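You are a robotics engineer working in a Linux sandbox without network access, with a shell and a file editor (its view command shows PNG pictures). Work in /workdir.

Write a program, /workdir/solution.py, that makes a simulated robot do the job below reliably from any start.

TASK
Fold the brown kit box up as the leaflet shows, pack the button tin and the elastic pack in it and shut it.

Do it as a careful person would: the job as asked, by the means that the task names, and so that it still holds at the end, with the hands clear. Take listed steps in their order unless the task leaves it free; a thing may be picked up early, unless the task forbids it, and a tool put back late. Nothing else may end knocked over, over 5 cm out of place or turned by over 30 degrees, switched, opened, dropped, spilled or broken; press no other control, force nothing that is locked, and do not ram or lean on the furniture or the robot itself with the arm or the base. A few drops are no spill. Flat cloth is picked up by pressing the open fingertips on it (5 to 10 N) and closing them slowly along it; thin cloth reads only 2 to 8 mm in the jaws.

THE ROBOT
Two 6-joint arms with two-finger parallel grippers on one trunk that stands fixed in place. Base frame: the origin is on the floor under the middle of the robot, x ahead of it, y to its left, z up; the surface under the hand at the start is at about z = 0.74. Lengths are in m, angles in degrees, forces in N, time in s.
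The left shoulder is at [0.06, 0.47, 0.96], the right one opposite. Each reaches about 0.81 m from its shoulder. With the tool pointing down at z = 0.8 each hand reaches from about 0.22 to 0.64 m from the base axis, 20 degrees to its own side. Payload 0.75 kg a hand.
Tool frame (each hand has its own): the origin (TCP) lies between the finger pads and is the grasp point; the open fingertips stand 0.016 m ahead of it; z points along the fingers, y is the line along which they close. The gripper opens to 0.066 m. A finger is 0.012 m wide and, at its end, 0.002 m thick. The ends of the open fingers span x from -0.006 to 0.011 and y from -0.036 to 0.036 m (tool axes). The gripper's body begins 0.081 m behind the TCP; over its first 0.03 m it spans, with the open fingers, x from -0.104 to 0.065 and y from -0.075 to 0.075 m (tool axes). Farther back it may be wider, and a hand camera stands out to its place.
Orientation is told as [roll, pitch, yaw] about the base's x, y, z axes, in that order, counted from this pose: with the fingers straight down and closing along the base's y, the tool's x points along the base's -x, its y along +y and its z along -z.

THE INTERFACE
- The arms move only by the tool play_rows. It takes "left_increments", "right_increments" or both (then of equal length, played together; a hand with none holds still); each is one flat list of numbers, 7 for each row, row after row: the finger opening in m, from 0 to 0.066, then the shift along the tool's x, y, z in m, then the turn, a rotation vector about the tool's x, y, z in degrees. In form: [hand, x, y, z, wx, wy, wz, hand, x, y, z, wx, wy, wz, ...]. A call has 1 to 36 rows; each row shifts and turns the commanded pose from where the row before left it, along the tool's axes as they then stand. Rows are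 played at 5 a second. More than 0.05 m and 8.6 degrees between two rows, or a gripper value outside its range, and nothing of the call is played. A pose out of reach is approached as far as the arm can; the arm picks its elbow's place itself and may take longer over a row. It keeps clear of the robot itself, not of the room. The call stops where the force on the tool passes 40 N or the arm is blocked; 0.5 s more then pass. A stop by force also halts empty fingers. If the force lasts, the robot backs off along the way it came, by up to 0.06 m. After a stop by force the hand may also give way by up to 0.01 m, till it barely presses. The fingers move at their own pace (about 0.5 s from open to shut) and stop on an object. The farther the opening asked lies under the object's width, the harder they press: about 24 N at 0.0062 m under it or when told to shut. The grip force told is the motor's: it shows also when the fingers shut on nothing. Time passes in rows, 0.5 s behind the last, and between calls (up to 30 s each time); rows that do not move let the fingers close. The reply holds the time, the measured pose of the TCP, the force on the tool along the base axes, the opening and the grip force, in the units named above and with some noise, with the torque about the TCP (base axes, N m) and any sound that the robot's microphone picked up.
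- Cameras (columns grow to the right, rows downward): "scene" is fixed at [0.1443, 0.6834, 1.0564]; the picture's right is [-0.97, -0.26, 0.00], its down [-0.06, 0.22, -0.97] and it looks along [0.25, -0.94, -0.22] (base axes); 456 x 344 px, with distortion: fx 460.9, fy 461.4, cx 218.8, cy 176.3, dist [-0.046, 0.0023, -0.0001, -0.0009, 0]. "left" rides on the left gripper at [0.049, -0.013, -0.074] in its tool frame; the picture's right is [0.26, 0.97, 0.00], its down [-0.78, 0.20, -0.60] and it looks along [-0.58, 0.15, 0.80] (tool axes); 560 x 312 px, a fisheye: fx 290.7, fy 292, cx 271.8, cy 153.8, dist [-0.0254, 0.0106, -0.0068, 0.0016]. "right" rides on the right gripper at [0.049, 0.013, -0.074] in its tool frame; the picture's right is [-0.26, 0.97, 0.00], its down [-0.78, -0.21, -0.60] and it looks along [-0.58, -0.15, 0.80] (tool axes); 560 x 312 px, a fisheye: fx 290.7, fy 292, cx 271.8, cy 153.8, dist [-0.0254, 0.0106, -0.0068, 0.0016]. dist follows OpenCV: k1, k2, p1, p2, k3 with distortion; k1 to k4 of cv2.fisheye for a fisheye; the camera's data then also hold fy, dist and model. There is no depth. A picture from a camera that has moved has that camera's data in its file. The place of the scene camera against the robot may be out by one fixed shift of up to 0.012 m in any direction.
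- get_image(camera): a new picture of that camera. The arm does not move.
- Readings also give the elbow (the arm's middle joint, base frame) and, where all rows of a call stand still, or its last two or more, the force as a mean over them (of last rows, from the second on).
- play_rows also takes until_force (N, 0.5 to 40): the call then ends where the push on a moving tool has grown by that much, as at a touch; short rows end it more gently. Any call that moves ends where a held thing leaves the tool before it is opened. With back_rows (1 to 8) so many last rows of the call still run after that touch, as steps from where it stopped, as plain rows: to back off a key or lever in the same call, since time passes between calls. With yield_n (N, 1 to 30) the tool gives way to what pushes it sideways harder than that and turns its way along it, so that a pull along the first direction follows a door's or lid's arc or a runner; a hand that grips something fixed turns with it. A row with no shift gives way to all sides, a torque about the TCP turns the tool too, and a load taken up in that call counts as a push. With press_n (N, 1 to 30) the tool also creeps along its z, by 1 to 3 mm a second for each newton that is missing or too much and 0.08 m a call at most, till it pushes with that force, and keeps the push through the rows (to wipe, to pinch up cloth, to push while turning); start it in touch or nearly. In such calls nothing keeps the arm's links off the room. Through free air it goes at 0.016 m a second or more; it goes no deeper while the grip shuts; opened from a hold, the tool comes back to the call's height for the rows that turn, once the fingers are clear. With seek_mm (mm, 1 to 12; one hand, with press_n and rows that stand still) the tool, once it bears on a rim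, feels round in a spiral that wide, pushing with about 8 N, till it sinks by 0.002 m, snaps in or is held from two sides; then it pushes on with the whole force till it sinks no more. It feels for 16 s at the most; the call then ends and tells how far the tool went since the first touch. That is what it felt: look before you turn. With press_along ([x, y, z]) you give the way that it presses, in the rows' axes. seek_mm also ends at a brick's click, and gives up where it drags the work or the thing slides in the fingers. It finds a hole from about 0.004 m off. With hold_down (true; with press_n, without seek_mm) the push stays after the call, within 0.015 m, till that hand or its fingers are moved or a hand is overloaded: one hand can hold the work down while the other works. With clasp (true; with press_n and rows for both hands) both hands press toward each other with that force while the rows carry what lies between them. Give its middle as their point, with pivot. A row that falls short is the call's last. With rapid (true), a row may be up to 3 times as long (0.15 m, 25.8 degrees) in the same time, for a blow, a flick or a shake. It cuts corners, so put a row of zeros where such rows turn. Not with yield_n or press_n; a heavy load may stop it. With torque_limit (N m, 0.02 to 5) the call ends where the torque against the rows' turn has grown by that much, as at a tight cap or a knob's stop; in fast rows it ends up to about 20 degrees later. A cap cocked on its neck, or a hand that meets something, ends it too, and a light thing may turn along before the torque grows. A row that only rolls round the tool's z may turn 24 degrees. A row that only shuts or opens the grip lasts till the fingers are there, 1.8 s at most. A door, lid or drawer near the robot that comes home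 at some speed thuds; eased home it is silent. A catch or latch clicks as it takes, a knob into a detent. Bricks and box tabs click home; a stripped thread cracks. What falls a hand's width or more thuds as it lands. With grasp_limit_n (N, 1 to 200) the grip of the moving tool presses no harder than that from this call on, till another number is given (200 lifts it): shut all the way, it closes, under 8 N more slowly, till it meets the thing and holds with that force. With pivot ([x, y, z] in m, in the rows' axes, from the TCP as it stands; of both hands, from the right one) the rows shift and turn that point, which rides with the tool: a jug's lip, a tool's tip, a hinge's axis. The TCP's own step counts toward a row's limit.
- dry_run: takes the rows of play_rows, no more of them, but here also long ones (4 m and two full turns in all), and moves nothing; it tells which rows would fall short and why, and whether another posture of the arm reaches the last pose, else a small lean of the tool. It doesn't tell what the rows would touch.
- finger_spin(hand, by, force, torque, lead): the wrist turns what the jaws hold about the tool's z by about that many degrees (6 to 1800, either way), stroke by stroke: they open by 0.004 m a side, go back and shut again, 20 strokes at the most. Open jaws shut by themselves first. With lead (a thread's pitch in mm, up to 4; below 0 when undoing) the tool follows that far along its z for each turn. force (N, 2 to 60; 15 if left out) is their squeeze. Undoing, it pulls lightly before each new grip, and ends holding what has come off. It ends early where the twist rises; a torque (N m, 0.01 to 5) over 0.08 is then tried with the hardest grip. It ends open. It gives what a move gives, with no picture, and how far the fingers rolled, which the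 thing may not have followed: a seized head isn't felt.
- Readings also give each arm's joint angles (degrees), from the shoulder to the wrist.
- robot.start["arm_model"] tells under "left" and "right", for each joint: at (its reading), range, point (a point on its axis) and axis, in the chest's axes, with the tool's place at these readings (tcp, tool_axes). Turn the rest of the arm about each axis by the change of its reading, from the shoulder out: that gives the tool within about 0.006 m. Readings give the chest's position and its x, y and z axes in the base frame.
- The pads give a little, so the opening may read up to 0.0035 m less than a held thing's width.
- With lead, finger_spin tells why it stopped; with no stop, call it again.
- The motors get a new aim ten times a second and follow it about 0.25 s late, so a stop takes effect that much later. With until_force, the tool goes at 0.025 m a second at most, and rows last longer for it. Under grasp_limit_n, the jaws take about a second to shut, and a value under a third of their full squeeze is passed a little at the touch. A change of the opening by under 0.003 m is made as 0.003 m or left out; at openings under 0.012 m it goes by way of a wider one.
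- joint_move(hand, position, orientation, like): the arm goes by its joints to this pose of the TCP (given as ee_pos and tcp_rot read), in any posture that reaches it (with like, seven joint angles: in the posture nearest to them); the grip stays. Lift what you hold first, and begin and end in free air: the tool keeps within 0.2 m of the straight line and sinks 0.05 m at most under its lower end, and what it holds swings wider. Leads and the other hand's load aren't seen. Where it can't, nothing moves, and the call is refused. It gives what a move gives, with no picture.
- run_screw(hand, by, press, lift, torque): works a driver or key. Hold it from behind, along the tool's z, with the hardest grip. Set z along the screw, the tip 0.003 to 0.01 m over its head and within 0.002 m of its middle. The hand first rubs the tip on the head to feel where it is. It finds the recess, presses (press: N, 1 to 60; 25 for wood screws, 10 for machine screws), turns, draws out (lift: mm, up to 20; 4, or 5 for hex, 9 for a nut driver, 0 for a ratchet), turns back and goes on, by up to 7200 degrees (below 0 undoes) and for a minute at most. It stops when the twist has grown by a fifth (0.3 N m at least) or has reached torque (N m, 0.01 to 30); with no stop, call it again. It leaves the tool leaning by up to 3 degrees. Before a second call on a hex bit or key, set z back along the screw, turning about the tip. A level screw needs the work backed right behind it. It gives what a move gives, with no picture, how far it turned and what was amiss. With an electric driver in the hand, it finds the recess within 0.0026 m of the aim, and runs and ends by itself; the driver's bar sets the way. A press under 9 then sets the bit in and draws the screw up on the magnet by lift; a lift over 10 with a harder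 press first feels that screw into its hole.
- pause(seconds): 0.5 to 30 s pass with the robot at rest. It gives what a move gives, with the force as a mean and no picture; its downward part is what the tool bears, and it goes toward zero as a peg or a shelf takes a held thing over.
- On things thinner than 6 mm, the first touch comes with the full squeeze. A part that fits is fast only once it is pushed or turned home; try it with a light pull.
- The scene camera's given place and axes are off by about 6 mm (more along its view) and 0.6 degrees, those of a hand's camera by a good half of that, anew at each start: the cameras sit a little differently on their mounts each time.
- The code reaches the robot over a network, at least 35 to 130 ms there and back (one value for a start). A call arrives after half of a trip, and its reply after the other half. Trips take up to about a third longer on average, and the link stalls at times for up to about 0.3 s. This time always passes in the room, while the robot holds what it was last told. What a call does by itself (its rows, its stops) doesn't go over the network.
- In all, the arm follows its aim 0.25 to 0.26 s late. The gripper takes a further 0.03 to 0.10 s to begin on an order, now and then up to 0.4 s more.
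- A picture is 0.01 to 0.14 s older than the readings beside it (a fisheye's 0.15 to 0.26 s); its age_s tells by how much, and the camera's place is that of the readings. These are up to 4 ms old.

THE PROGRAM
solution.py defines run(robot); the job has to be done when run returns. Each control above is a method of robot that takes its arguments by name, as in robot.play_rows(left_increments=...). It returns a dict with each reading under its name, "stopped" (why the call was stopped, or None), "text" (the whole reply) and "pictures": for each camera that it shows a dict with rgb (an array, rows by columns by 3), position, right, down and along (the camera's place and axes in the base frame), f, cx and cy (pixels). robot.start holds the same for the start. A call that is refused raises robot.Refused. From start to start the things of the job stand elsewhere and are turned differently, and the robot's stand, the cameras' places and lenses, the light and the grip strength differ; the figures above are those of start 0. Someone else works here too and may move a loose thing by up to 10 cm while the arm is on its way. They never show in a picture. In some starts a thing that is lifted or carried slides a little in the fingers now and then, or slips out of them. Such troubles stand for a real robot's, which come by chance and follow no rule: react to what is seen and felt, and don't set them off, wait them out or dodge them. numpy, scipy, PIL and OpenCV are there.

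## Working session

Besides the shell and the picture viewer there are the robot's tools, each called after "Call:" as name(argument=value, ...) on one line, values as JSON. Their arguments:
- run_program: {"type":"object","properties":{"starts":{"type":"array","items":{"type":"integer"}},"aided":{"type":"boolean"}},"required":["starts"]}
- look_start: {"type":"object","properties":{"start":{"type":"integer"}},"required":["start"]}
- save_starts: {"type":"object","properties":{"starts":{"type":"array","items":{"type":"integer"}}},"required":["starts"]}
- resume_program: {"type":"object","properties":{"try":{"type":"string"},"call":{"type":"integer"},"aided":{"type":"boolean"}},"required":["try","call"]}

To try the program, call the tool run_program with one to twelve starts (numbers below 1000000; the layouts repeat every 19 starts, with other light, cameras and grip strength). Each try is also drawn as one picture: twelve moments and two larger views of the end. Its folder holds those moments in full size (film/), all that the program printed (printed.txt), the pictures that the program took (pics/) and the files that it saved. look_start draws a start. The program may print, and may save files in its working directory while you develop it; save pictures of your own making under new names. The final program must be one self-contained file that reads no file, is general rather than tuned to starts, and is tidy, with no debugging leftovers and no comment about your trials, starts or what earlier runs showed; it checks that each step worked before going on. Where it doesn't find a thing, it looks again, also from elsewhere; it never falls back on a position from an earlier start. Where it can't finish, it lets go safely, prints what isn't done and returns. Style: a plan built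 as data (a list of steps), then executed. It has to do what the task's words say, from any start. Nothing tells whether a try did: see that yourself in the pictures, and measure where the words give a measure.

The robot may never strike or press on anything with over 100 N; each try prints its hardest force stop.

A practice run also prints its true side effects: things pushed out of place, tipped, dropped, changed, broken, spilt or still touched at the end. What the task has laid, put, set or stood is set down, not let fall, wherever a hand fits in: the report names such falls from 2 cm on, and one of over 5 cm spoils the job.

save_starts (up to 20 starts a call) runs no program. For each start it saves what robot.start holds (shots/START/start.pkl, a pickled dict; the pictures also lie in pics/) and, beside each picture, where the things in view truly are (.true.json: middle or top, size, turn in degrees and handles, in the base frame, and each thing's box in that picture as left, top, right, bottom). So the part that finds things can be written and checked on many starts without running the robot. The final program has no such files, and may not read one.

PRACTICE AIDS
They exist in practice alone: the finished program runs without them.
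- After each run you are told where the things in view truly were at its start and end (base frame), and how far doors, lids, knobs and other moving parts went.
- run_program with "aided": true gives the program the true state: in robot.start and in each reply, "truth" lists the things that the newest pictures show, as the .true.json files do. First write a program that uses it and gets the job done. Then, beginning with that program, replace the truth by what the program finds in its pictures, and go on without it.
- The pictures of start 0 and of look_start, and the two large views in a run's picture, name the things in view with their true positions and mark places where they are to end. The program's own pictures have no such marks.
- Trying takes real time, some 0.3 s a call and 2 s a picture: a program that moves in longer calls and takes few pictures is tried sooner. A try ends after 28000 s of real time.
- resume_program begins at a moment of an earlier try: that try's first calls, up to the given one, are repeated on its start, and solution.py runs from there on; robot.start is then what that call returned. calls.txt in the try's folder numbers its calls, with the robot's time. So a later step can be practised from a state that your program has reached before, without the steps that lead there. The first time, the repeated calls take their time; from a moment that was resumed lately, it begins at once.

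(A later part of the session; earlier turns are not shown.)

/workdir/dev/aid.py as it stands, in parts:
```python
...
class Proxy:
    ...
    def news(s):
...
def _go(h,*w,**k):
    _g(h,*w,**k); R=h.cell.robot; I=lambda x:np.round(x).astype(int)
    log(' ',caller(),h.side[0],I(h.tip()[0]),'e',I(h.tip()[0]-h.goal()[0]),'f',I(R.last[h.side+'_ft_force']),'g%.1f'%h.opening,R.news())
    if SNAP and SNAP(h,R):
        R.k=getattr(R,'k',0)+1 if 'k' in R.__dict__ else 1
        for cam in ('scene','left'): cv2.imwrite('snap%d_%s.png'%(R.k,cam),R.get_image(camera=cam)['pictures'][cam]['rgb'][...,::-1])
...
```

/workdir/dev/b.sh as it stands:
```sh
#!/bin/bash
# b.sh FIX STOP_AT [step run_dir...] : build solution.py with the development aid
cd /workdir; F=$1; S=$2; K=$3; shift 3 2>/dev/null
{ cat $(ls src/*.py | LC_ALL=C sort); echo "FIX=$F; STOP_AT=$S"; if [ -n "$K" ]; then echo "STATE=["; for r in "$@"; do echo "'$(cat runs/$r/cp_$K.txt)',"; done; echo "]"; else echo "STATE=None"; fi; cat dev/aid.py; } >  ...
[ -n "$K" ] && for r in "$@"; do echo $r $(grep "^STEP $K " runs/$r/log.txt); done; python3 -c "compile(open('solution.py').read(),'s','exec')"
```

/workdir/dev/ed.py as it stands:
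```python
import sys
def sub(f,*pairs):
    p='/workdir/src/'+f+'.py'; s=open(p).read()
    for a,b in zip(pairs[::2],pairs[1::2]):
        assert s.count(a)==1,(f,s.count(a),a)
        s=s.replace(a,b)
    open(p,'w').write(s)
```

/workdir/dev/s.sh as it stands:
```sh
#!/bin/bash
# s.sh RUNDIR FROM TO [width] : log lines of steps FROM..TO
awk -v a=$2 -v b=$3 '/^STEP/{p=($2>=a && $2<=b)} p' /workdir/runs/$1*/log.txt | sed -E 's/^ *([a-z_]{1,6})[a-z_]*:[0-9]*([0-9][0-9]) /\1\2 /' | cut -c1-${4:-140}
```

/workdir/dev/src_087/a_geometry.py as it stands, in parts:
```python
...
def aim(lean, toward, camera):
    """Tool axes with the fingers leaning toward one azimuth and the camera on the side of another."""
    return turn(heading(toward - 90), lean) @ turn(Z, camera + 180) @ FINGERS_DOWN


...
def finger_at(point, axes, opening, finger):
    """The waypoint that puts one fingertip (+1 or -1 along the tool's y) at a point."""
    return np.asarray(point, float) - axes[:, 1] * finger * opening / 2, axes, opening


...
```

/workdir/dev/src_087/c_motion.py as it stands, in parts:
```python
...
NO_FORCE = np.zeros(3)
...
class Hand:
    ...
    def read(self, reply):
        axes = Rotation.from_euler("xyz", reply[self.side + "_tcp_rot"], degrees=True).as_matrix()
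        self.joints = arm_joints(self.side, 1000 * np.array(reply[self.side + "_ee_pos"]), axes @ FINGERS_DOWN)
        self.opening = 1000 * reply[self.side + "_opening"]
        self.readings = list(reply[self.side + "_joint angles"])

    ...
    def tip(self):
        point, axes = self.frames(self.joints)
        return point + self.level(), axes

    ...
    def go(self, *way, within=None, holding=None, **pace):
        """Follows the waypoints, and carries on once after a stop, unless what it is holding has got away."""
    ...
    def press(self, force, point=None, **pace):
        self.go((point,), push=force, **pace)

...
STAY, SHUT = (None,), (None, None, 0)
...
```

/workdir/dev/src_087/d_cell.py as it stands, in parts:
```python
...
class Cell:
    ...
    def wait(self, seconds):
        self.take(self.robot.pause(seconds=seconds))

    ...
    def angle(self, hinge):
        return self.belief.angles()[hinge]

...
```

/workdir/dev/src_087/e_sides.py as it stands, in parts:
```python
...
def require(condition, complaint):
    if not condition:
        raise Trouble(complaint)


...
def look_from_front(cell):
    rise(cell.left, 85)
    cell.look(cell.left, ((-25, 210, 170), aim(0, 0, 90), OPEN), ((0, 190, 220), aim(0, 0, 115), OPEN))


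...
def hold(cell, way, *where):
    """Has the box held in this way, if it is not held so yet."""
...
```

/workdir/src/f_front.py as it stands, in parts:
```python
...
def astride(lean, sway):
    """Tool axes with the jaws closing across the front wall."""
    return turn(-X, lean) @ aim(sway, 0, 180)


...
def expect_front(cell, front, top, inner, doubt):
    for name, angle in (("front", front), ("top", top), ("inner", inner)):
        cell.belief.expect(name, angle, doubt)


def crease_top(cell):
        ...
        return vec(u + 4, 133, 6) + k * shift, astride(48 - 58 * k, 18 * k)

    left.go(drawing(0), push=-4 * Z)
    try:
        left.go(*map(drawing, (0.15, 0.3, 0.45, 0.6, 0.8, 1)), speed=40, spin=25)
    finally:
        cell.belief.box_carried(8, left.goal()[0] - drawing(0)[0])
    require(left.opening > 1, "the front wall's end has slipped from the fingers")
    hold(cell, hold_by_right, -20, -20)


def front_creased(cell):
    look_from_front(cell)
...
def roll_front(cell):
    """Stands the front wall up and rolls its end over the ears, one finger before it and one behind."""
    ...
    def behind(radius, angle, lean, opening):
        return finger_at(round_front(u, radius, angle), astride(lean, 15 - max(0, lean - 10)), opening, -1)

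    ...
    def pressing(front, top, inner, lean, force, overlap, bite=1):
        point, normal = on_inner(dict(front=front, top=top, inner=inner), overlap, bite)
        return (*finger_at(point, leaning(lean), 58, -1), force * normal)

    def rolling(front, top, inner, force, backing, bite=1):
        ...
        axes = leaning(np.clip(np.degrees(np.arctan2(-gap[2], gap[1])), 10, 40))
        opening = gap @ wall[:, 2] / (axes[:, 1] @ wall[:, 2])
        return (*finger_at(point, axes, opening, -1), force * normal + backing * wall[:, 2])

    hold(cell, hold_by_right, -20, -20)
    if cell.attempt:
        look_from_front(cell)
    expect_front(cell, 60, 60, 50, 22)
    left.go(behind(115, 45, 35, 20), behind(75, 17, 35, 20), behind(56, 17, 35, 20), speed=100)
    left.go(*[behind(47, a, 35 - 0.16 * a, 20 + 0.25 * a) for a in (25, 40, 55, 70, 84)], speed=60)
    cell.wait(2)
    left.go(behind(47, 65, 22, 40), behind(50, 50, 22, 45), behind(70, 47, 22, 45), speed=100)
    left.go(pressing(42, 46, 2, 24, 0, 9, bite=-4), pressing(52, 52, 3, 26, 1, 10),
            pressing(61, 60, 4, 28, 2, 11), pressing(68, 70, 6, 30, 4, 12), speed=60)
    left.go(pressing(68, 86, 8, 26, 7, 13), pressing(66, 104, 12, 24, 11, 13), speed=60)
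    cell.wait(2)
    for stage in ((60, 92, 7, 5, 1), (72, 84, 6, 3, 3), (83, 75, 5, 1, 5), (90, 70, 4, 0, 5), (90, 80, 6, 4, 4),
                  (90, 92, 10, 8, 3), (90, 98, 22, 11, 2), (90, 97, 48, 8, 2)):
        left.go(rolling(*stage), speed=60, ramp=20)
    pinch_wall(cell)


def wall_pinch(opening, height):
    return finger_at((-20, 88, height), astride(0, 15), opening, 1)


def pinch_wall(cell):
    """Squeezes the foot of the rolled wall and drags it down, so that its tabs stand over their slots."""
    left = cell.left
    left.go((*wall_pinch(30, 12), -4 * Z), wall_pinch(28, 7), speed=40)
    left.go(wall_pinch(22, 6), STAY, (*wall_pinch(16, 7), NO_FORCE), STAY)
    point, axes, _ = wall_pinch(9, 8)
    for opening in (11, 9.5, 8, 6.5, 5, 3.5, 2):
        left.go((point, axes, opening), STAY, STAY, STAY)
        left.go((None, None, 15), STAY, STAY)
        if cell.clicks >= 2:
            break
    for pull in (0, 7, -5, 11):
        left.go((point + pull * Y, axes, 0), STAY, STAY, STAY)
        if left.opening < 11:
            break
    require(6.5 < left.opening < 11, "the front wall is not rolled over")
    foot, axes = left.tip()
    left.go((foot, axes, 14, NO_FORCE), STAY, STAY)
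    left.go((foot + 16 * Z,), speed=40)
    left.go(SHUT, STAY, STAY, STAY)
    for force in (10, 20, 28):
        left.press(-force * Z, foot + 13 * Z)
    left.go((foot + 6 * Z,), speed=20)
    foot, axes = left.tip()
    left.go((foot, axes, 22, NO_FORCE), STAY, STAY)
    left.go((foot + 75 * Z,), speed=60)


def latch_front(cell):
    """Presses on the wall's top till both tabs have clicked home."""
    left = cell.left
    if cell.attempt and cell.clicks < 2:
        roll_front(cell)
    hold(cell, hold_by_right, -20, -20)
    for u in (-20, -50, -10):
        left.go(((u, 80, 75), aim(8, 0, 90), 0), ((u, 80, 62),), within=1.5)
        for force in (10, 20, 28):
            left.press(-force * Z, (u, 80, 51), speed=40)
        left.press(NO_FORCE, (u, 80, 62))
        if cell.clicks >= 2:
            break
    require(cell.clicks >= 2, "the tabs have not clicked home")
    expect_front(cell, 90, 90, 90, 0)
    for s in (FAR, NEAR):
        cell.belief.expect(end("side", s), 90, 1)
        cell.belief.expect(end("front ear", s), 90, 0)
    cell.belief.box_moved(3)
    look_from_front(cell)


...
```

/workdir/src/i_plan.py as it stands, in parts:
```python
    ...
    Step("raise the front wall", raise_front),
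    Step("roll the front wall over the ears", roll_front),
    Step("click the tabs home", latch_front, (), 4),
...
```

Call:
resume_program(try="087_start116", call=266, aided=true)

```text
start 116: the program ran to its end; ended at 438 s after 97 calls; force stops 0; side effects: kit box is still touched; picture: runs/088_start116/film.png
truly, at the start (base frame, m): brown kit box middle [0.324, -0.17, 0.741], turned 152.0 degrees; button tin middle [0.396, 0.163, 0.755], turned 100.0 degrees; brown kit box inside top [0.324, -0.172, 0.743], turned 152.0 degrees; elastic pack middle [0.312, 0.154, 0.755], turned 91.0 degrees; brown kit box left side middle [0.432, -0.226, 0.741], turned to 0.0 degrees (shut 90.0, open 0.0); brown kit box left back ear middle [0.38, -0.324, 0.741], turned to 0.0 degrees (shut 90.0, open 0.0); brown kit box back wall middle [0.273, -0.269, 0.741], turned to -0.0 degrees (shut 90.0, open 0.0); notions tray middle [0.354, 0.159, 0.746], turned 96.0 degrees; brown kit box left front ear middle [0.484, -0.127, 0.741], turned to -0.0 degrees (shut 90.0, open 0.0); brown kit box front wall middle [0.376, -0.072, 0.741], turned to -0.0 degrees (shut 90.0, open 0.0); brown kit box left lid wing middle [0.321, -0.417, 0.741], turned to 0.0 degrees (shut 90.0, open 0.0); brown kit box lid middle [0.224, -0.363, 0.741], turned to -0.0 degrees (shut 90.0, open 0.0); brown kit box wall top middle [0.389, -0.047, 0.741], turned to -0.0 degrees (shut 90.0, open 0.0); brown kit box right front ear middle [0.269, -0.015, 0.741], turned to -0.0 degrees (shut 90.0, open 0.0); brown kit box right side middle [0.217, -0.114, 0.741], turned to 0.0 degrees (shut 90.0, open 0.0); brown kit box right back ear middle [0.166, -0.212, 0.741], turned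 to 0.0 degrees (shut 90.0, open 0.0)
truly, at the end (base frame, m): brown kit box middle [0.349, -0.133, 0.741], turned -179.0 degrees; button tin middle [0.396, 0.163, 0.755], turned 100.0 degrees; brown kit box inside top [0.349, -0.135, 0.743], turned -179.0 degrees; elastic pack middle [0.312, 0.154, 0.755], turned 91.0 degrees; brown kit box right back ear middle [0.282, -0.218, 0.766], turned to 89.7 degrees (shut 90.0, open 0.0); brown kit box right side middle [0.253, -0.135, 0.766], turned to 90.5 degrees (shut 90.0, open 0.0); brown kit box back wall middle [0.352, -0.244, 0.742], turned to 0.2 degrees (shut 90.0, open 0.0); brown kit box left back ear middle [0.42, -0.217, 0.766], turned to 85.8 degrees (shut 90.0, open 0.0); brown kit box inner wall middle [0.348, -0.053, 0.766], turned to 87.4 degrees (shut 90.0, open 0.0); brown kit box front wall middle [0.347, -0.046, 0.766], turned to 89.4 degrees (shut 90.0, open 0.0); brown kit box wall top middle [0.347, -0.049, 0.79], turned to 91.8 degrees (shut 90.0, open 0.0); brown kit box left side middle [0.445, -0.131, 0.766], turned to 90.6 degrees (shut 90.0, open 0.0); brown kit box right front ear middle [0.28, -0.051, 0.766], turned to 89.6 degrees (shut 90.0, open 0.0); brown kit box lid middle [0.354, -0.35, 0.742], turned to -0.2 degrees (shut 90.0, open 0.0); notions tray middle [0.354, 0.159, 0.746], turned 96.0 degrees; brown kit box right lid wing middle [0.243, -0.356, 0.742], turned to 0.8 degrees (shut 90.0, open 0.0)
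truly, parts that move: brown kit box left side turns from 90 (shut) to 0 (open) degrees: 0 at the start, 0 to 157.4 on the way, 90.6 at the end; brown kit box left back ear turns from 90 (shut) to 0 (open) degrees: 0 at the start, -67.1 to 148 on the way, 85.8 at the end; brown kit box back wall turns from 90 (shut) to 0 (open) degrees: -0 at the start, -0.8 to 1.1 on the way, 0.2 at the end; brown kit box left front ear turns from 90 (shut) to 0 (open) degrees: -0 at the start, -67.2 to 149.8 on the way, 89.6 at the end; brown kit box front wall turns from 90 (shut) to 0 (open) degrees: -0 at the start, -0 to 90.5 on the way, 89.4 at the end; brown kit box left lid wing turns from 90 (shut) to 0 (open) degrees: 0 at the start, 0 to 1 on the way, 0.9 at the end; brown kit box lid turns from 90 (shut) to 0 (open) degrees: -0 at the start, -0.4 to 0.2 on the way, -0.2 at the end; brown kit box wall top turns from 90 (shut) to 0 (open) degrees: -0 at the start, -0 to 101.6 on the way, 91.8 at the end
```

```bash
cd /workdir; dev/s.sh 088_start116 13 14 140 | grep -v TEXT | grep -E "pinch|HEARD|STOP|PRINT" | head -30
```

```text
pinch_64 l [-22 75 8] e [-2 1 1] f [1 -3 6] g28.5 I=57
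pinch_65 l [-22 79 8] e [-2 -1 1] f [5 -20 -4] g18.6 T=82 I=83
pinch_68 l [-21 82 8] e [-1 -2 0] f [6 -15 -5] g13.5 T=72 I=101
pinch_69 l [-21 84 6] e [-1 0 -2] f [3 -9 -6] g15.9 box 350 -135 1
pinch_68 l [-22 85 6] e [-2 2 -2] f [3 -9 -1] g9.9 T=70 I=108
pinch_69 l [-20 86 6] e [0 2 -2] f [4 -13 -4] g15.0
pinch_68 l [-20 86 6] e [0 3 -2] f [-2 4 0] g8.7
pinch_69 l [-20 86 7] e [0 2 -1] f [4 -12 -3] g14.7
pinch_68 l [-20 86 7] e [0 3 -1] f [1 -3 0] g8.4
pinch_69 l [-20 86 7] e [0 2 -1] f [5 -12 -3] g14.4
pinch_68 l [-20 86 7] e [0 2 -1] f [2 -2 -1] g8.4
pinch_69 l [-20 86 6] e [0 3 -2] f [6 -18 -5] g15.3
pinch_68 l [-20 87 6] e [0 3 -2] f [-5 12 0] g8.4
pinch_69 l [-19 87 7] e [1 3 -1] f [1 -4 -3] g15.3
pinch_68 l [-19 87 7] e [1 3 -1] f [3 -5 -1] g8.4 box 349 -133 1
pinch_69 l [-19 86 7] e [1 3 -1] f [4 -12 -3] g15.3
pinch_73 l [-19 87 7] e [1 3 -1] f [4 -11 0] g8.1
pinch_78 l [-19 88 7] e [0 1 0] f [1 0 -4] g14.1
pinch_79 l [-20 88 18] e [-1 2 -5] f [0 -1 -7] g14.4
pinch_80 l [-20 88 19] e [-1 1 -4] f [6 -14 -2] g8.1
pinch_82 l [-20 88 19] e [-1 1 -1] f [3 -9 12] g8.1
pinch_82 l [-20 88 19] e [-1 1 -1] f [-2 5 19] g8.1
pinch_82 l [-20 88 19] e [-1 1 -1] f [-1 4 27] g8.1
pinch_83 l [-20 88 19] e [-1 1 6] f [1 -4 34] g8.1 T=71
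pinch_85 l [-21 90 14] e [-2 2 -5] f [3 -7 -4] g22.2 T=79 I=100
pinch_86 l [-20 89 92] e [0 1 -3] f [2 -5 -4] g22.2
HEARD heard: click, click
```

```bash
cd /workdir; python3 - <<'E'
s=open('dev/aid.py').read()
s=s.replace("'g%.1f'%h.opening,R.news())","'g%.1f'%h.opening,R.news(),*(['FTI %.1f %.1f %.1f'%(R.ang['front'],R.ang['top'],R.ang['inner'])] if R.step in(13,14) and R.ang['inner']>80 else []))")
open('dev/aid.py','w').write(s)
import sys; sys.path.insert(0,'dev')
from ed import sub
sub('f_front','''    for opening in (11, 9.5, 8, 6.5, 5, 3.5, 2):
        left.go((point, axes, opening), STAY, STAY, STAY)
        left.go((None, None, 15), STAY, STAY)
        if cell.clicks >= 2:
            break
''','''    for opening in (9.5, 8, 0):
        left.go((point, axes, opening), STAY, STAY, STAY)
        left.go((None, None, 15), STAY, STAY)
    left.go((point + 14 * Z,), speed=40)
    for opening in (8, 7, 6, 5, 4):
        left.go((point + 14 * Z, axes, opening), STAY, STAY, STAY)
        left.press(-12 * Z, point + 8 * Z)
        left.press(-22 * Z)
        left.go((point + 14 * Z, None, 15, NO_FORCE), STAY, STAY)
        if cell.clicks >= 2:
            break
''')
E
dev/b.sh 0 14 13 087_start116 087_start118 087_start127 087_start133 086_start101 >/dev/null
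```

```text
(no output)
```

Call:
resume_program(try="087_start116", call=266, aided=true)

```text
start 116: the program ran to its end; ended at 418 s after 76 calls; force stops 0; side effects: kit box is still touched; picture: runs/089_start116/film.png
truly, at the start (base frame, m): brown kit box middle [0.324, -0.17, 0.741], turned 152.0 degrees; button tin middle [0.396, 0.163, 0.755], turned 100.0 degrees; brown kit box inside top [0.324, -0.172, 0.743], turned 152.0 degrees; elastic pack middle [0.312, 0.154, 0.755], turned 91.0 degrees; brown kit box left side middle [0.432, -0.226, 0.741], turned to 0.0 degrees (shut 90.0, open 0.0); brown kit box left back ear middle [0.38, -0.324, 0.741], turned to 0.0 degrees (shut 90.0, open 0.0); brown kit box back wall middle [0.273, -0.269, 0.741], turned to -0.0 degrees (shut 90.0, open 0.0); notions tray middle [0.354, 0.159, 0.746], turned 96.0 degrees; brown kit box left front ear middle [0.484, -0.127, 0.741], turned to -0.0 degrees (shut 90.0, open 0.0); brown kit box front wall middle [0.376, -0.072, 0.741], turned to -0.0 degrees (shut 90.0, open 0.0); brown kit box left lid wing middle [0.321, -0.417, 0.741], turned to 0.0 degrees (shut 90.0, open 0.0); brown kit box lid middle [0.224, -0.363, 0.741], turned to -0.0 degrees (shut 90.0, open 0.0); brown kit box wall top middle [0.389, -0.047, 0.741], turned to -0.0 degrees (shut 90.0, open 0.0); brown kit box right front ear middle [0.269, -0.015, 0.741], turned to -0.0 degrees (shut 90.0, open 0.0); brown kit box right side middle [0.217, -0.114, 0.741], turned to 0.0 degrees (shut 90.0, open 0.0); brown kit box right back ear middle [0.166, -0.212, 0.741], turned to 0.0 degrees (shut 90.0, open 0.0)
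truly, at the end (base frame, m): brown kit box middle [0.351, -0.137, 0.741], turned -179.0 degrees; button tin middle [0.396, 0.163, 0.755], turned 100.0 degrees; brown kit box inside top [0.351, -0.138, 0.743], turned -179.0 degrees; elastic pack middle [0.312, 0.154, 0.755], turned 91.0 degrees; brown kit box wall top middle [0.35, -0.053, 0.791], turned to 88.1 degrees (shut 90.0, open 0.0); brown kit box right back ear middle [0.283, -0.221, 0.766], turned to 89.6 degrees (shut 90.0, open 0.0); brown kit box right side middle [0.254, -0.138, 0.766], turned to 90.5 degrees (shut 90.0, open 0.0); brown kit box back wall middle [0.352, -0.248, 0.741], turned to 0.1 degrees (shut 90.0, open 0.0); brown kit box inner wall middle [0.35, -0.057, 0.767], turned to 91.0 degrees (shut 90.0, open 0.0); brown kit box front wall middle [0.35, -0.05, 0.766], turned to 89.4 degrees (shut 90.0, open 0.0); brown kit box left back ear middle [0.421, -0.221, 0.766], turned to 85.7 degrees (shut 90.0, open 0.0); brown kit box right front ear middle [0.283, -0.054, 0.766], turned to 89.6 degrees (shut 90.0, open 0.0); brown kit box left side middle [0.447, -0.135, 0.766], turned to 90.5 degrees (shut 90.0, open 0.0); brown kit box left front ear middle [0.417, -0.052, 0.766], turned to 89.6 degrees (shut 90.0, open 0.0); brown kit box lid middle [0.353, -0.354, 0.742], turned to -0.1 degrees (shut 90.0, open 0.0); brown kit box right lid wing middle [0.242, -0.358, 0.742], turned to 0.8 degrees (shut 90.0, open 0.0)
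truly, parts that move: brown kit box left side turns from 90 (shut) to 0 (open) degrees: 0 at the start, 0 to 90.6 on the way, 90.5 at the end; brown kit box left back ear turns from 90 (shut) to 0 (open) degrees: 0 at the start, 0 to 85.9 on the way, 85.7 at the end; brown kit box back wall turns from 90 (shut) to 0 (open) degrees: -0 at the start, -0 to 0.1 on the way, 0.1 at the end; brown kit box left front ear turns from 90 (shut) to 0 (open) degrees: -0 at the start, -0 to 101.3 on the way, 89.6 at the end; brown kit box front wall turns from 90 (shut) to 0 (open) degrees: -0 at the start, -0 to 90.5 on the way, 89.4 at the end; brown kit box left lid wing turns from 90 (shut) to 0 (open) degrees: 0 at the start, 0 to 0 on the way, 0 at the end; brown kit box lid turns from 90 (shut) to 0 (open) degrees: -0 at the start, -0.1 to -0 on the way, -0.1 at the end; brown kit box wall top turns from 90 (shut) to 0 (open) degrees: -0 at the start, -0 to 101.9 on the way, 88.1 at the end
```

```bash
cd /workdir; dev/s.sh 089_start116 13 14 140 | grep -v TEXT | grep -E "pinch|HEARD|STOP|PRINT" | head -32 | sed -E 's/ [A-Za-z]+=[0-9]+//g'
```

```text
pinch_64 l [-21 76 7] e [-1 2 0] f [0 1 5] g26.4
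pinch_65 l [-21 79 6] e [-1 -1 -1] f [8 -21 -5] g18.6 FTI 88.7 81.9 84.2
STOP stopped in row 4 (left hand): the held thing left the tool; the comman
pinch_68 l [-21 84 7] e [-1 1 -1] f [-9 20 5] g8.1 FTI 89.8 76.5 103.9
HEARD heard: click, click
pinch_69 l [-19 83 7] e [1 0 -1] f [-7 17 2] g15.3 FTI 89.5 80.5 98.6
pinch_68 l [-18 84 7] e [2 1 -1] f [2 -8 5] g8.7 FTI 89.7 81.6 98.8
pinch_69 l [-18 83 7] e [2 -1 -1] f [-1 3 2] g14.7 FTI 89.5 81.5 97.6
pinch_68 l [-17 84 7] e [3 0 -1] f [-6 14 2] g8.4 FTI 90.0 82.8 97.7
pinch_69 l [-17 84 7] e [3 0 -1] f [-6 14 1] g15.3 FTI 89.5 82.8 96.3
pinch_70 l [-19 82 20] e [1 -1 -2] f [6 -15 -5] g15.3 FTI 89.5 82.8 96.3
pinch_72 l [-19 84 20] e [1 0 -2] f [1 -5 0] g8.7 FTI 89.7 83.1 97.4
pinch_73 l [-19 84 21] e [1 0 5] f [0 2 19] g8.7 FTI 89.8 83.1 97.3
pinch_74 l [-18 84 20] e [2 0 4] f [-5 13 26] g8.7 FTI 89.6 83.6 96.8
pinch_75 l [-22 85 18] e [-2 2 -4] f [-2 2 -5] g14.7 FTI 89.4 86.3 92.9
pinch_79 l [-21 84 19] e [-1 0 11] f [-11 21 17] g8.4 box 351 -137 1 FTI 90.4 86.4 94.2
pinch_84 l [-19 82 16] e [2 -1 -2] f [-2 6 -3] g14.4 FTI 89.4 86.0 93.2
pinch_85 l [-19 82 32] e [2 -2 -3] f [7 -19 -4] g14.4 FTI 89.4 86.0 93.2
pinch_86 l [-19 84 32] e [2 0 -2] f [7 -15 1] g8.7 FTI 89.8 87.0 93.5
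pinch_88 l [-19 84 33] e [2 0 1] f [1 -1 16] g8.4 FTI 89.6 87.0 93.5
pinch_88 l [-19 84 33] e [2 0 1] f [-3 12 22] g8.7 FTI 89.5 87.0 93.5
pinch_88 l [-19 84 33] e [2 0 1] f [4 -8 30] g8.7 FTI 89.5 87.0 93.5
pinch_89 l [-19 84 33] e [3 0 8] f [-3 11 36] g8.7 FTI 90.0 87.3 93.2
pinch_91 l [-21 87 25] e [-2 3 -8] f [4 -12 -4] g21.6 FTI 89.4 88.1 91.0
pinch_92 l [-18 84 101] e [1 1 -6] f [-1 1 -7] g21.6 FTI 89.4 88.1 91.0
```

```bash
cd /workdir; python3 - <<'E'
s=open('src/f_front.py').read()
a=s.index('    hold(cell, hold_by_right, -20, -20)\n    if cell.attempt:\n        look_from_front(cell)\n    expect_front')
b=s.index('    expect_front(cell, 90, 90, 90, 0)')
s=s[:a]+'''    left.go(behind(115, 45, 35, 20), behind(75, 17, 35, 20), behind(56, 17, 35, 20), speed=100)
    left.go(*[behind(47, a, 35 - 0.16 * a, 20 + 0.25 * a) for a in (25, 40, 55, 70, 84)], speed=60)
    cell.wait(2)
    left.go(behind(47, 65, 22, 40), behind(50, 50, 22, 45), behind(70, 47, 22, 45), speed=100)
    left.go(pressing(42, 46, 2, 24, 0, 9, bite=-4), pressing(52, 52, 3, 26, 1, 10),
            pressing(61, 60, 4, 28, 2, 11), pressing(68, 70, 6, 30, 4, 12), speed=60)
    left.go(pressing(68, 86, 8, 26, 7, 13), pressing(66, 104, 12, 24, 11, 13), speed=60)
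    cell.wait(2)
    for stage in ((60, 92, 7, 5, 1), (72, 84, 6, 3, 3), (83, 75, 5, 1, 5), (90, 70, 4, 0, 5), (90, 80, 6, 4, 4),
                  (90, 92, 10, 8, 3), (90, 98, 22, 11, 2), (90, 97, 48, 8, 2)):
        left.go(rolling(*stage), speed=60, ramp=20)


def wall_pinch(opening, height):
    return finger_at((-20, 88, height), astride(0, 15), opening, 1)


def close_front(cell):
    """Rolls the front wall over, unless it stands, and squeezes its foot, so that the tabs come over their slots."""
    left = cell.left
    hold(cell, hold_by_right, -20, -20)
    if cell.attempt:
        look_from_front(cell)
    standing = cell.angle("front") > 66
    expect_front(cell, 60, 60, 50, 22)
    if standing:
        left.go(finger_at((-20, 96, 90), astride(0, 15), 56, 1), finger_at((-20, 96, 14), astride(0, 15), 56, 1))
    else:
        roll_front(cell)
    left.go((*wall_pinch(30, 12), -4 * Z), wall_pinch(28, 7), speed=40)
    left.go(wall_pinch(22, 6), STAY, (*wall_pinch(16, 7), NO_FORCE), STAY)
    point, axes, _ = wall_pinch(9, 8)
    left.go((point, axes, 9.5), STAY, STAY, STAY)
    for pull in (0, 7, -5, 11):
        if left.opening > 10.5:
            left.go((point + pull * Y, axes, 0), STAY, STAY, STAY)
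    require(6.5 < left.opening < 11, "the front wall is not rolled over")


def latch_front(cell):
    """Drags the wall down, in a grip so light that its inner half can slide, till both tabs click; then seats it."""
    left = cell.left
    if cell.attempt:
        close_front(cell)
    foot, axes = left.tip()
    foot[2] = 8
    left.go((foot, axes, 15, NO_FORCE), STAY, STAY)
    for opening in (8, 7, 8.6, 5.5, 7.5, 0):
        if cell.clicks < 2:
            left.go((foot + 15 * Z,), speed=40)
            left.go((None, None, opening), STAY, STAY, STAY)
            left.press(-14 * Z)
            left.press(-24 * Z, foot + 8 * Z, speed=20)
            left.go((left.tip()[0], None, 15, NO_FORCE), STAY, STAY)
    left.go((None, None, 24), STAY, (foot + 75 * Z,), speed=60)
    left.go(((-20, 80, 75), aim(8, 0, 90), 0), ((-20, 80, 62),), within=1.5)
    for force in (10, 20, 28):
        left.press(-force * Z, (-20, 80, 51), speed=40)
    left.press(NO_FORCE, (-20, 80, 62))
    require(cell.clicks >= 2, "the tabs have not clicked home")
'''+s[b:]
open('src/f_front.py','w').write(s)
import sys; sys.path.insert(0,'dev')
from ed import sub
sub('i_plan','over the ears", roll_front)','over the ears", close_front)')
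E
dev/b.sh 0 15 13 087_start116 087_start118 087_start127 087_start133 086_start101 >/dev/null
```

```text
(no output)
```

Call:
resume_program(try="087_start118", call=266, aided=true)

```text
start 118: the program ran to its end; ended at 420 s after 68 calls; force stops 0; side effects: kit box is still touched; picture: runs/090_start118/film.png
truly, at the start (base frame, m): brown kit box middle [0.335, -0.146, 0.741], turned 152.0 degrees; button tin middle [0.428, 0.227, 0.755], turned -164.0 degrees; brown kit box inside top [0.334, -0.147, 0.743], turned 152.0 degrees; elastic pack middle [0.446, 0.145, 0.755], turned -173.0 degrees; notions tray middle [0.437, 0.186, 0.746], turned -168.0 degrees; brown kit box right front ear middle [0.281, 0.01, 0.741], turned to -0.0 degrees (shut 90.0, open 0.0); brown kit box inner wall middle [0.413, 0.001, 0.741], turned to -0.0 degrees (shut 90.0, open 0.0); brown kit box wall top middle [0.4, -0.023, 0.741], turned to -0.0 degrees (shut 90.0, open 0.0); brown kit box front wall middle [0.387, -0.048, 0.741], turned to -0.0 degrees (shut 90.0, open 0.0); brown kit box back wall middle [0.283, -0.244, 0.741], turned to -0.0 degrees (shut 90.0, open 0.0); brown kit box right side middle [0.228, -0.089, 0.741], turned to 0.0 degrees (shut 90.0, open 0.0); brown kit box left side middle [0.442, -0.203, 0.741], turned to 0.0 degrees (shut 90.0, open 0.0); brown kit box right back ear middle [0.176, -0.187, 0.741], turned to 0.0 degrees (shut 90.0, open 0.0); brown kit box left back ear middle [0.39, -0.3, 0.741], turned to 0.0 degrees (shut 90.0, open 0.0); brown kit box lid middle [0.233, -0.338, 0.741], turned to -0.0 degrees (shut 90.0, open 0.0); brown kit box left front ear middle [0.495, -0.103, 0.741], turned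 to -0.0 degrees (shut 90.0, open 0.0)
truly, at the end (base frame, m): brown kit box middle [0.354, -0.139, 0.741], turned -177.0 degrees; button tin middle [0.428, 0.227, 0.755], turned -164.0 degrees; brown kit box inside top [0.354, -0.141, 0.743], turned -177.0 degrees; elastic pack middle [0.446, 0.145, 0.755], turned -173.0 degrees; brown kit box right back ear middle [0.289, -0.225, 0.766], turned to 90.8 degrees (shut 90.0, open 0.0); brown kit box right side middle [0.257, -0.144, 0.766], turned to 90.4 degrees (shut 90.0, open 0.0); brown kit box back wall middle [0.359, -0.251, 0.742], turned to 0.2 degrees (shut 90.0, open 0.0); brown kit box inner wall middle [0.35, -0.06, 0.766], turned to 89.0 degrees (shut 90.0, open 0.0); brown kit box left back ear middle [0.426, -0.221, 0.766], turned to 87.2 degrees (shut 90.0, open 0.0); brown kit box front wall middle [0.349, -0.053, 0.766], turned to 89.4 degrees (shut 90.0, open 0.0); brown kit box wall top middle [0.35, -0.056, 0.791], turned to 90.2 degrees (shut 90.0, open 0.0); brown kit box right front ear middle [0.283, -0.059, 0.766], turned to 89.6 degrees (shut 90.0, open 0.0); brown kit box left side middle [0.45, -0.135, 0.766], turned to 90.0 degrees (shut 90.0, open 0.0); brown kit box lid middle [0.364, -0.356, 0.742], turned to -0.2 degrees (shut 90.0, open 0.0); brown kit box right lid wing middle [0.253, -0.365, 0.742], turned to 1.0 degrees (shut 90.0, open 0.0); brown kit box left lid wing middle [0.475, -0.354, 0.742], turned to 0.9 degrees (shut 90.0, open 0.0)
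truly, parts that move: brown kit box right front ear turns from 90 (shut) to 0 (open) degrees: -0 at the start, -51 to 147.9 on the way, 89.6 at the end; brown kit box inner wall turns from 90 (shut) to 0 (open) degrees: -0 at the start, -0 to 110 on the way, 89 at the end; brown kit box wall top turns from 90 (shut) to 0 (open) degrees: -0 at the start, -0 to 100.9 on the way, 90.2 at the end; brown kit box front wall turns from 90 (shut) to 0 (open) degrees: -0 at the start, -0 to 90.5 on the way, 89.4 at the end; brown kit box back wall turns from 90 (shut) to 0 (open) degrees: -0 at the start, -0.5 to 2 on the way, 0.2 at the end; brown kit box right side turns from 90 (shut) to 0 (open) degrees: 0 at the start, 0 to 153.1 on the way, 90.4 at the end; brown kit box left side turns from 90 (shut) to 0 (open) degrees: 0 at the start, 0 to 152 on the way, 90 at the end; brown kit box right back ear turns from 90 (shut) to 0 (open) degrees: 0 at the start, -53.5 to 156.4 on the way, 90.8 at the end
```

```bash
cd /workdir; dev/s.sh 090_start118 13 14 140 | grep -v TEXT | grep -E "close|latch|HEARD|STOP|PRINT" | head -32 | sed -E 's/ [A-Za-z]+=[0-9]+//g'
```

```text
close_68 l [-22 75 4] e [-2 1 -3] f [-3 8 4] g28.5
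close_69 l [-23 78 4] e [-3 -2 -3] f [4 -13 -6] g20.3 FTI 88.6 83.6 81.8
close_71 l [-23 83 5] e [-3 0 -3] f [0 0 -6] g11.0 FTI 89.7 69.9 107.0
close_74 l [-22 84 5] e [-2 1 -3] f [5 -18 -4] g8.2 FTI 90.0 70.1 110.0
latch_85 l [-24 85 5] e [-2 1 -3] f [5 -10 -4] g15.0 FTI 89.8 69.7 108.6
latch_88 l [-24 84 20] e [-2 0 -3] f [0 1 -5] g15.0 FTI 89.8 69.6 108.7
latch_89 l [-24 84 21] e [-2 0 -2] f [1 0 -1] g8.6 FTI 89.9 70.9 109.2
latch_90 l [-24 84 21] e [-1 0 -2] f [4 -7 6] g8.6 FTI 89.9 71.0 109.1
HEARD heard: click, click
latch_91 l [-24 84 18] e [-1 0 2] f [1 2 25] g8.9 FTI 89.6 80.4 100.1
latch_92 l [-28 86 12] e [-4 2 -6] f [3 -9 -6] g14.8 FTI 89.5 82.4 96.7
latch_93 l [-24 84 80] e [-2 0 -3] f [1 -4 -4] g23.9 FTI 89.5 82.4 96.7
latch_94 l [-19 79 62] e [1 -1 0] f [4 -9 -5] g0.0 FTI 89.5 82.4 96.7
latch_96 l [-20 82 48] e [0 2 -3] f [-1 1 9] g0.0 FTI 89.4 82.4 96.7
latch_96 l [-20 82 47] e [0 2 -4] f [4 -11 18] g0.0 FTI 89.4 87.4 91.8
latch_96 l [-20 82 47] e [0 2 -4] f [0 1 24] g0.0 FTI 89.4 90.1 89.1
latch_97 l [-20 81 60] e [0 1 -2] f [0 0 -6] g0.0 FTI 89.4 90.2 89.0
```

```bash
cd /workdir && cat dev/b.sh && wc -l src/*.py && dev/b.sh 0 99 && wc -l solution.py
```

```text
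#!/bin/bash
# b.sh FIX STOP_AT [step run_dir...] : build solution.py with the development aid
cd /workdir; F=$1; S=$2; K=$3; shift 3 2>/dev/null
{ cat $(ls src/*.py | LC_ALL=C sort); echo "FIX=$F; STOP_AT=$S"; if [ -n "$K" ]; then echo "STATE=["; for r in "$@"; do echo "'$(cat runs/$r/cp_$K.txt)',"; done; echo "]"; else echo "STATE=None"; fi; cat dev/aid.py; } > solution.py
[ -n "$K" ] && for r in "$@"; do echo $r $(grep "^STEP $K " runs/$r/log.txt); done; python3 -c "compile(open('solution.py').read(),'s','exec')"
  183 src/a_geometry.py
   91 src/b_camera.py
  186 src/b_sight.py
  119 src/b_sight2.py
  221 src/c_motion.py
   83 src/d_cell.py
  239 src/e_sides.py
  193 src/f_front.py
  221 src/g_lid.py
  152 src/h_pack.py
   72 src/i_plan.py
 1760 total
1865 solution.py
```

```bash
cd /workdir && dev/s.sh 087_start118 20 21 220 | head -80
```

```text
STEP 20 pack the button tin call 556 t 725
seek_t00 l [-14 86 107] e [-2 0 -3] f [-1 2 -5] g30.2
seek_t02 l [-22 312 220] e [-2 -1 0] f [6 -8 0] g65.9
THING 26 button tin [429.2 222.7 14.5] [1.2 -4.3 -1.5]
hover_44 l [36 322 79] e [-1 0 0] f [1 -1 4] g65.9
THING 27 button tin [433.4 224.9 15.5] [5.4 -2.1 -0.5]
hover_49 l [79 333 38] e [-1 -1 1] f [-5 4 4] g65.9
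THING 28 button tin [433.8 225.5 17. ] [5.8 -1.5 1. ]
pack76 l [95 338 6] e [2 0 0] f [-4 3 3] g42.9
pack80 l [93 340 45] e [0 2 -1] f [0 0 -6] g42.9 but[428 228 794 -164 0]
pack80 l [38 165 71] e [0 0 1] f [-6 6 2] g42.9 but[377 59 820 91 0]
pack80 l [38 13 71] e [0 1 1] f [-11 17 1] g42.9 but[378 -94 821 91 0]
pack80 l [39 12 22] e [1 0 2] f [0 -1 2] g42.9 but[378 -95 772 91 0]
pack82 l [39 11 4] e [1 -1 1] f [2 -2 3] g42.9 but[378 -96 753 91 1]
pack83 l [36 13 69] e [-2 1 -6] f [0 0 -6] g59.9
pack84 l [38 57 106] e [0 0 -4] f [9 -15 -2] g65.9
THING 29 button tin None
PRINT pack the button tin: the button tin does not lie in the box
<lambda>:1730 r [-3 -329 250] e [0 0 0] f [7 1 2] g65.7
<lambda>:1731 r [-3 -329 285] e [0 0 0] f [-1 1 -6] g65.7
<lambda>:1733 r [0 -260 199] e [0 0 -1] f [1 -1 4] g65.7
<lambda>:1730 l [38 58 108] e [1 0 1] f [-9 11 0] g65.9
<lambda>:1731 l [39 72 137] e [0 0 -3] f [9 -13 -2] g65.9
<lambda>:1733 l [0 230 199] e [0 0 -1] f [8 -9 1] g65.9
look_a20 r [0 -331 250] e [0 -1 0] f [-1 1 -6] g65.7
LOOK 30 r ok 312 316 err [-0.6 -3.2 -0.2] I 90/87~0
seek_t02 l [-19 314 220] e [1 1 0] f [6 -7 2] g65.9
THING 31 button tin [379.4 -104.6 94. ] [0.4 -8.6 3. ]
STEP 21 pack the elastic pack call 608 t 778
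seek_t02 l [-19 314 220] e [1 1 0] f [6 -6 0] g65.9
THING 32 elastic pack [451.7 138.5 7.5] [5.7 -6.5 0.5]
hover_44 l [58 245 80] e [-1 0 2] f [-5 8 1] g65.9
THING 33 elastic pack [450.9 143.3 7. ] [4.9 -1.7 0. ]
hover_49 l [97 252 39] e [0 -2 2] f [-6 6 3] g65.9
THING 34 elastic pack [449.5 142.6 7. ] [3.5 -2.4 0. ]
pack76 l [112 256 7] e [1 0 1] f [-3 2 4] g44.1
pack80 l [111 258 43] e [-1 2 -3] f [-1 0 -6] g44.1 ela[446 147 791 -173 0]
pack80 l [-39 166 69] e [-1 1 -1] f [5 -8 -5] g44.1 ela[299 59 816 91 0]
pack80 l [-38 13 72] e [0 1 2] f [-6 12 2] g44.1 ela[302 -95 821 90 0]
pack80 l [-38 12 22] e [0 0 2] f [2 -2 2] g44.1 ela[302 -95 770 91 0]
pack82 l [-39 11 5] e [-1 -1 2] f [-2 5 5] g44.1 ela[301 -97 753 90 0]
pack83 l [-39 12 72] e [-1 0 -3] f [0 0 -6] g60.0
pack84 l [-39 57 107] e [-1 0 -3] f [6 -13 -2] g65.9
THING 35 elastic pack [301.1 -98.3 92. ] [0.1 -1.3 2. ]
```

```bash
cd /workdir && cat src/h_pack.py && ls runs/087_start118/pics | sed -n 1,200p | tr '\n' ' '
```

```text
# ------------------------------------------------------------------------------ the things to pack

@dataclass(frozen=True)
class Thing:
    name: str
    size: tuple
    channel: int                                 # the colour in which it stands out


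TIN = Thing("button tin", (66, 44, 20), 0)
PACK = Thing("elastic pack", (70, 46, 20), 2)
SUPPORT = TABLE + 4                              # table, tray and the box's floor all lie about this high
PACKING_LEAN = 25


def coloured_patches(view, thing):
    """Convex hulls, in pixels, of the patches that have the thing's colour."""
    red, green, blue = np.moveaxis(np.log(view.rgb), 2, 0)
    if thing.channel == 0:
        redness = (red - green) - 0.8 * (green - blue)
        mask = (redness - np.median(redness[view.hidden == 0]) > 0.17) & (red - green > 0.2)
    else:
        mask = blue - red > 0.5 - view.table_tint
    mask = np.uint8(mask & (view.rgb.max(2) > 0.25 * view.level))
    mask = cv2.morphologyEx(mask, cv2.MORPH_CLOSE, np.ones((7, 7)))
    hulls = map(cv2.convexHull, cv2.findContours(mask, cv2.RETR_EXTERNAL, cv2.CHAIN_APPROX_NONE)[0])
    return [hull for hull in hulls if cv2.contourArea(hull) > 150]


def find_thing(cell, view, thing):
    """The thing's (x, y, yaw) in the base frame, by laying its shape on a patch of its colour; or None."""
    camera = view.camera(cell.belief.state)
    corners = np.array([(x, y, z) for x in (-0.5, 0, 0.5) for y in (-0.5, 0, 0.5) for z in (0, 1)]) * thing.size
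    best = (0.72, None)
    for hull in coloured_patches(view, thing):
        patch = cv2.fillConvexPoly(np.zeros(view.hidden.shape, np.uint8), hull, 1) * (view.hidden == 0)

        def overlap(pose):
            pixels = view.pixels(camera, corners @ turn(Z, pose[2]).T + (pose[0], pose[1], SUPPORT))
            shape = cv2.fillConvexPoly(np.zeros_like(patch), cv2.convexHull(np.int32(16 * pixels)), 1, shift=4)
            both = np.count_nonzero(shape & patch)
            unseen = np.count_nonzero(shape * view.hidden)
            return both / (np.count_nonzero(shape | patch) - 0.8 * unseen + 1)

        rays = unproject(view.lens, hull) @ camera[1]
        if rays[:, 2].max() > -0.2:
            continue
        ground = camera[0] + rays * (SUPPORT + 0.7 * thing.size[2] - camera[0][2]) / rays[:, 2:]
        middle, sides, _ = cv2.minAreaRect(np.float32(ground[:, :2]))
        if not 35 < max(sides) < 120:
            continue
        pose = max((vec(*middle, yaw) for yaw in range(0, 180, 15)), key=overlap)
        for stride in (4, 4, 2, 2, 1, 1, 0.5):
            for axis in np.eye(3):
                pose = max((pose + k * stride * axis for k in (0, -1, 1)), key=overlap)
        best = max(best, (overlap(pose), tuple(pose)), key=lambda candidate: candidate[0])
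    return best[1]


def seek_thing(cell, thing):
    """Looks over the table, from one lookout after the other, till the thing is seen."""
    left = cell.left
    rise(left, 110)
    for x, y, lean in ((320, 200, 0), (320, 330, 0), (320, 20, 10), (430, 200, 0), (270, 150, 0)):
        left.go((*cell.from_base((x, y, TABLE + 220), aim(lean, -90, 180)), OPEN), speed=200, spin=60)
        pose = find_thing(cell, cell.view(left), thing)
        if pose:
            return pose
    raise Trouble(f"the {thing.name} is not in sight")


def grips(cell, pose):
    """Tool axes to take a thing across its width and to set it down, those that suit the arm first."""
    left, choices = cell.left, []
    for toward in (pose[2], pose[2] + 180):
        for camera in (180, 0):
            point, take = cell.from_base((*pose[:2], SUPPORT), aim(PACKING_LEAN, toward, toward + camera))
            put = aim(PACKING_LEAN, -90, camera - 90)
            joints = np.degrees([left.solve(point + height * Z, take) for height in (0, 90)])
            margin = min(joints[:, 4].min() - 10, 160 - np.abs(joints[:, 5]).max(), 130 - np.abs(joints[:, 3]).max())
            choices.append((min(margin, 25) + camera / 36, take, put))
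    return max(choices, key=lambda choice: choice[0])[1:]


def corners_in_box(cell, thing, pose):
    middle, axes = cell.from_base((*pose[:2], TABLE), turn(Z, pose[2]))
    return middle + np.array([(x, y, 0) for x in (-0.5, 0.5) for y in (-0.5, 0.5)]) * thing.size @ axes.T


def in_box(cell, thing, pose):
    """Whether the thing lies on the box's floor, clear of where the wings and the flap will go."""
    u, v, _ = corners_in_box(cell, thing, pose).T
    return np.abs(u).max() < 92 and -90 < v.min() and v.max() < 75


def change(before, after):
    """How far a thing lies from where it was, and by how much it has turned."""
    return np.hypot(after[0] - before[0], after[1] - before[1]), (after[2] - before[2] + 90) % 180 - 90


def hover_over(cell, thing, pose):
    """Brings the open hand over the thing and looks again, till it lies where it was last seen."""
    left = cell.left
    for _ in range(5):
        take, put = grips(cell, pose)
        point = cell.from_base((*pose[:2], TABLE), np.eye(3))[0]
        left.go((point + 10 * Z - 85 * take[:, 2] + 20 * take[:, 0], take, OPEN), spin=60)
        before, pose = pose, find_thing(cell, cell.view(left), thing) or seek_thing(cell, thing)
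        shift, twist = change(before, pose)
        if shift < 12 and abs(twist) < 12 and left.goal()[0][2] < 150:
            point, take = cell.from_base((*pose[:2], TABLE + 6), np.eye(3))[0], turn(Z, twist) @ take
            left.go((point - 35 * take[:, 2], take), within=3)
            before, pose = pose, find_thing(cell, cell.view(left), thing)
            if pose and np.abs(change(before, pose)).max() < 9:
                return point, put
            left.go((point - 85 * take[:, 2],))
            pose = pose or seek_thing(cell, thing)
    raise Trouble(f"the {thing.name} does not stay where it is seen")


def bring_box_near(cell, x, y):
    hold(cell, hold_by_wall)
    cell.left.press(NO_FORCE)
    carry(cell, cell.left, x, y)
    release(cell)
    look_at_lid(cell)


def pack(cell, thing):
    """Takes a thing across its width, sets it down on the box's floor and sees that it lies there."""
    left, place = cell.left, vec(38 * cell.free_end, 12, 0)
    release(cell)
    if cell.attempt:
        cell.belief.box_moved(4)
        look_at_lid(cell)
    pose = seek_thing(cell, thing)
    if not in_box(cell, thing, pose):
        point, put = hover_over(cell, thing, pose)
        left.go((None, None, OPEN - 9 * (cell.attempt % 2)), (point,), STAY, SHUT, STAY, STAY, STAY, speed=60)
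        require(abs(left.opening - thing.size[1] + 2) < 10, f"the {thing.name} is not between the fingers")
        lift = 70 if point[1] < 130 else 40
        for waypoint in ((point + lift * Z,), ((place[0], 165, 70), put), (place + 70 * Z,), (place + 20 * Z,)):
            left.go(waypoint, speed=110, spin=50, holding=f"the {thing.name}")
        left.settle(4)
        left.press(-3 * Z, place + 3 * Z, speed=30)
        left.go((None, None, 60, NO_FORCE), STAY, STAY, (place + 75 * Z,))
        left.go((place + (0, 45, 110), aim(PACKING_LEAN, -90, 90), OPEN), spin=60)
        pose = find_thing(cell, cell.view(left), thing)
    require(pose and in_box(cell, thing, pose), f"the {thing.name} does not lie in the box")
    cell.free_end = NEAR if corners_in_box(cell, thing, pose)[:, 0].mean() > 0 else FAR
000_left.json 000_left.png 000_right.json 000_right.png 000_scene.json 000_scene.png 004_right.json 004_right.png 012_right.json 012_right.png 016_right.json 016_right.png 022_left.json 022_left.png 027_left.json 027_left.png 031_right.json 031_right.png 063_right.json 063_right.png 079_right.json 079_right.png 097_right.json 097_right.png 127_right.json 127_right.png 142_right.json 142_right.png 159_right.json 159_right.png 168_right.json 168_right.png 187_right.json 187_right.png 205_right.json 205_right.png 220_left.json 220_left.png 238_left.json 238_left.png 257_left.json 257_left.png 300_left.json 300_left.png 423_left.json 423_left.png 505_left.json 505_left.png 521_right.json 521_right.png 555_right.json 555_right.png 573_right.json 573_right.png 589_right.json 589_right.png 603_right.json 603_right.png 609_left.json 609_left.png 613_left.json 613_left.png 617_left.json 617_left.png 636_left.json 636_left.png 652_right.json 652_right.png 656_left.json 656_left.png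 659_left.json 659_left.png 663_left.json 663_left.png 667_left.json 667_left.png 686_left.json 686_left.png 695_right.json 695_right.png 739_left.json 739_left.png 
```

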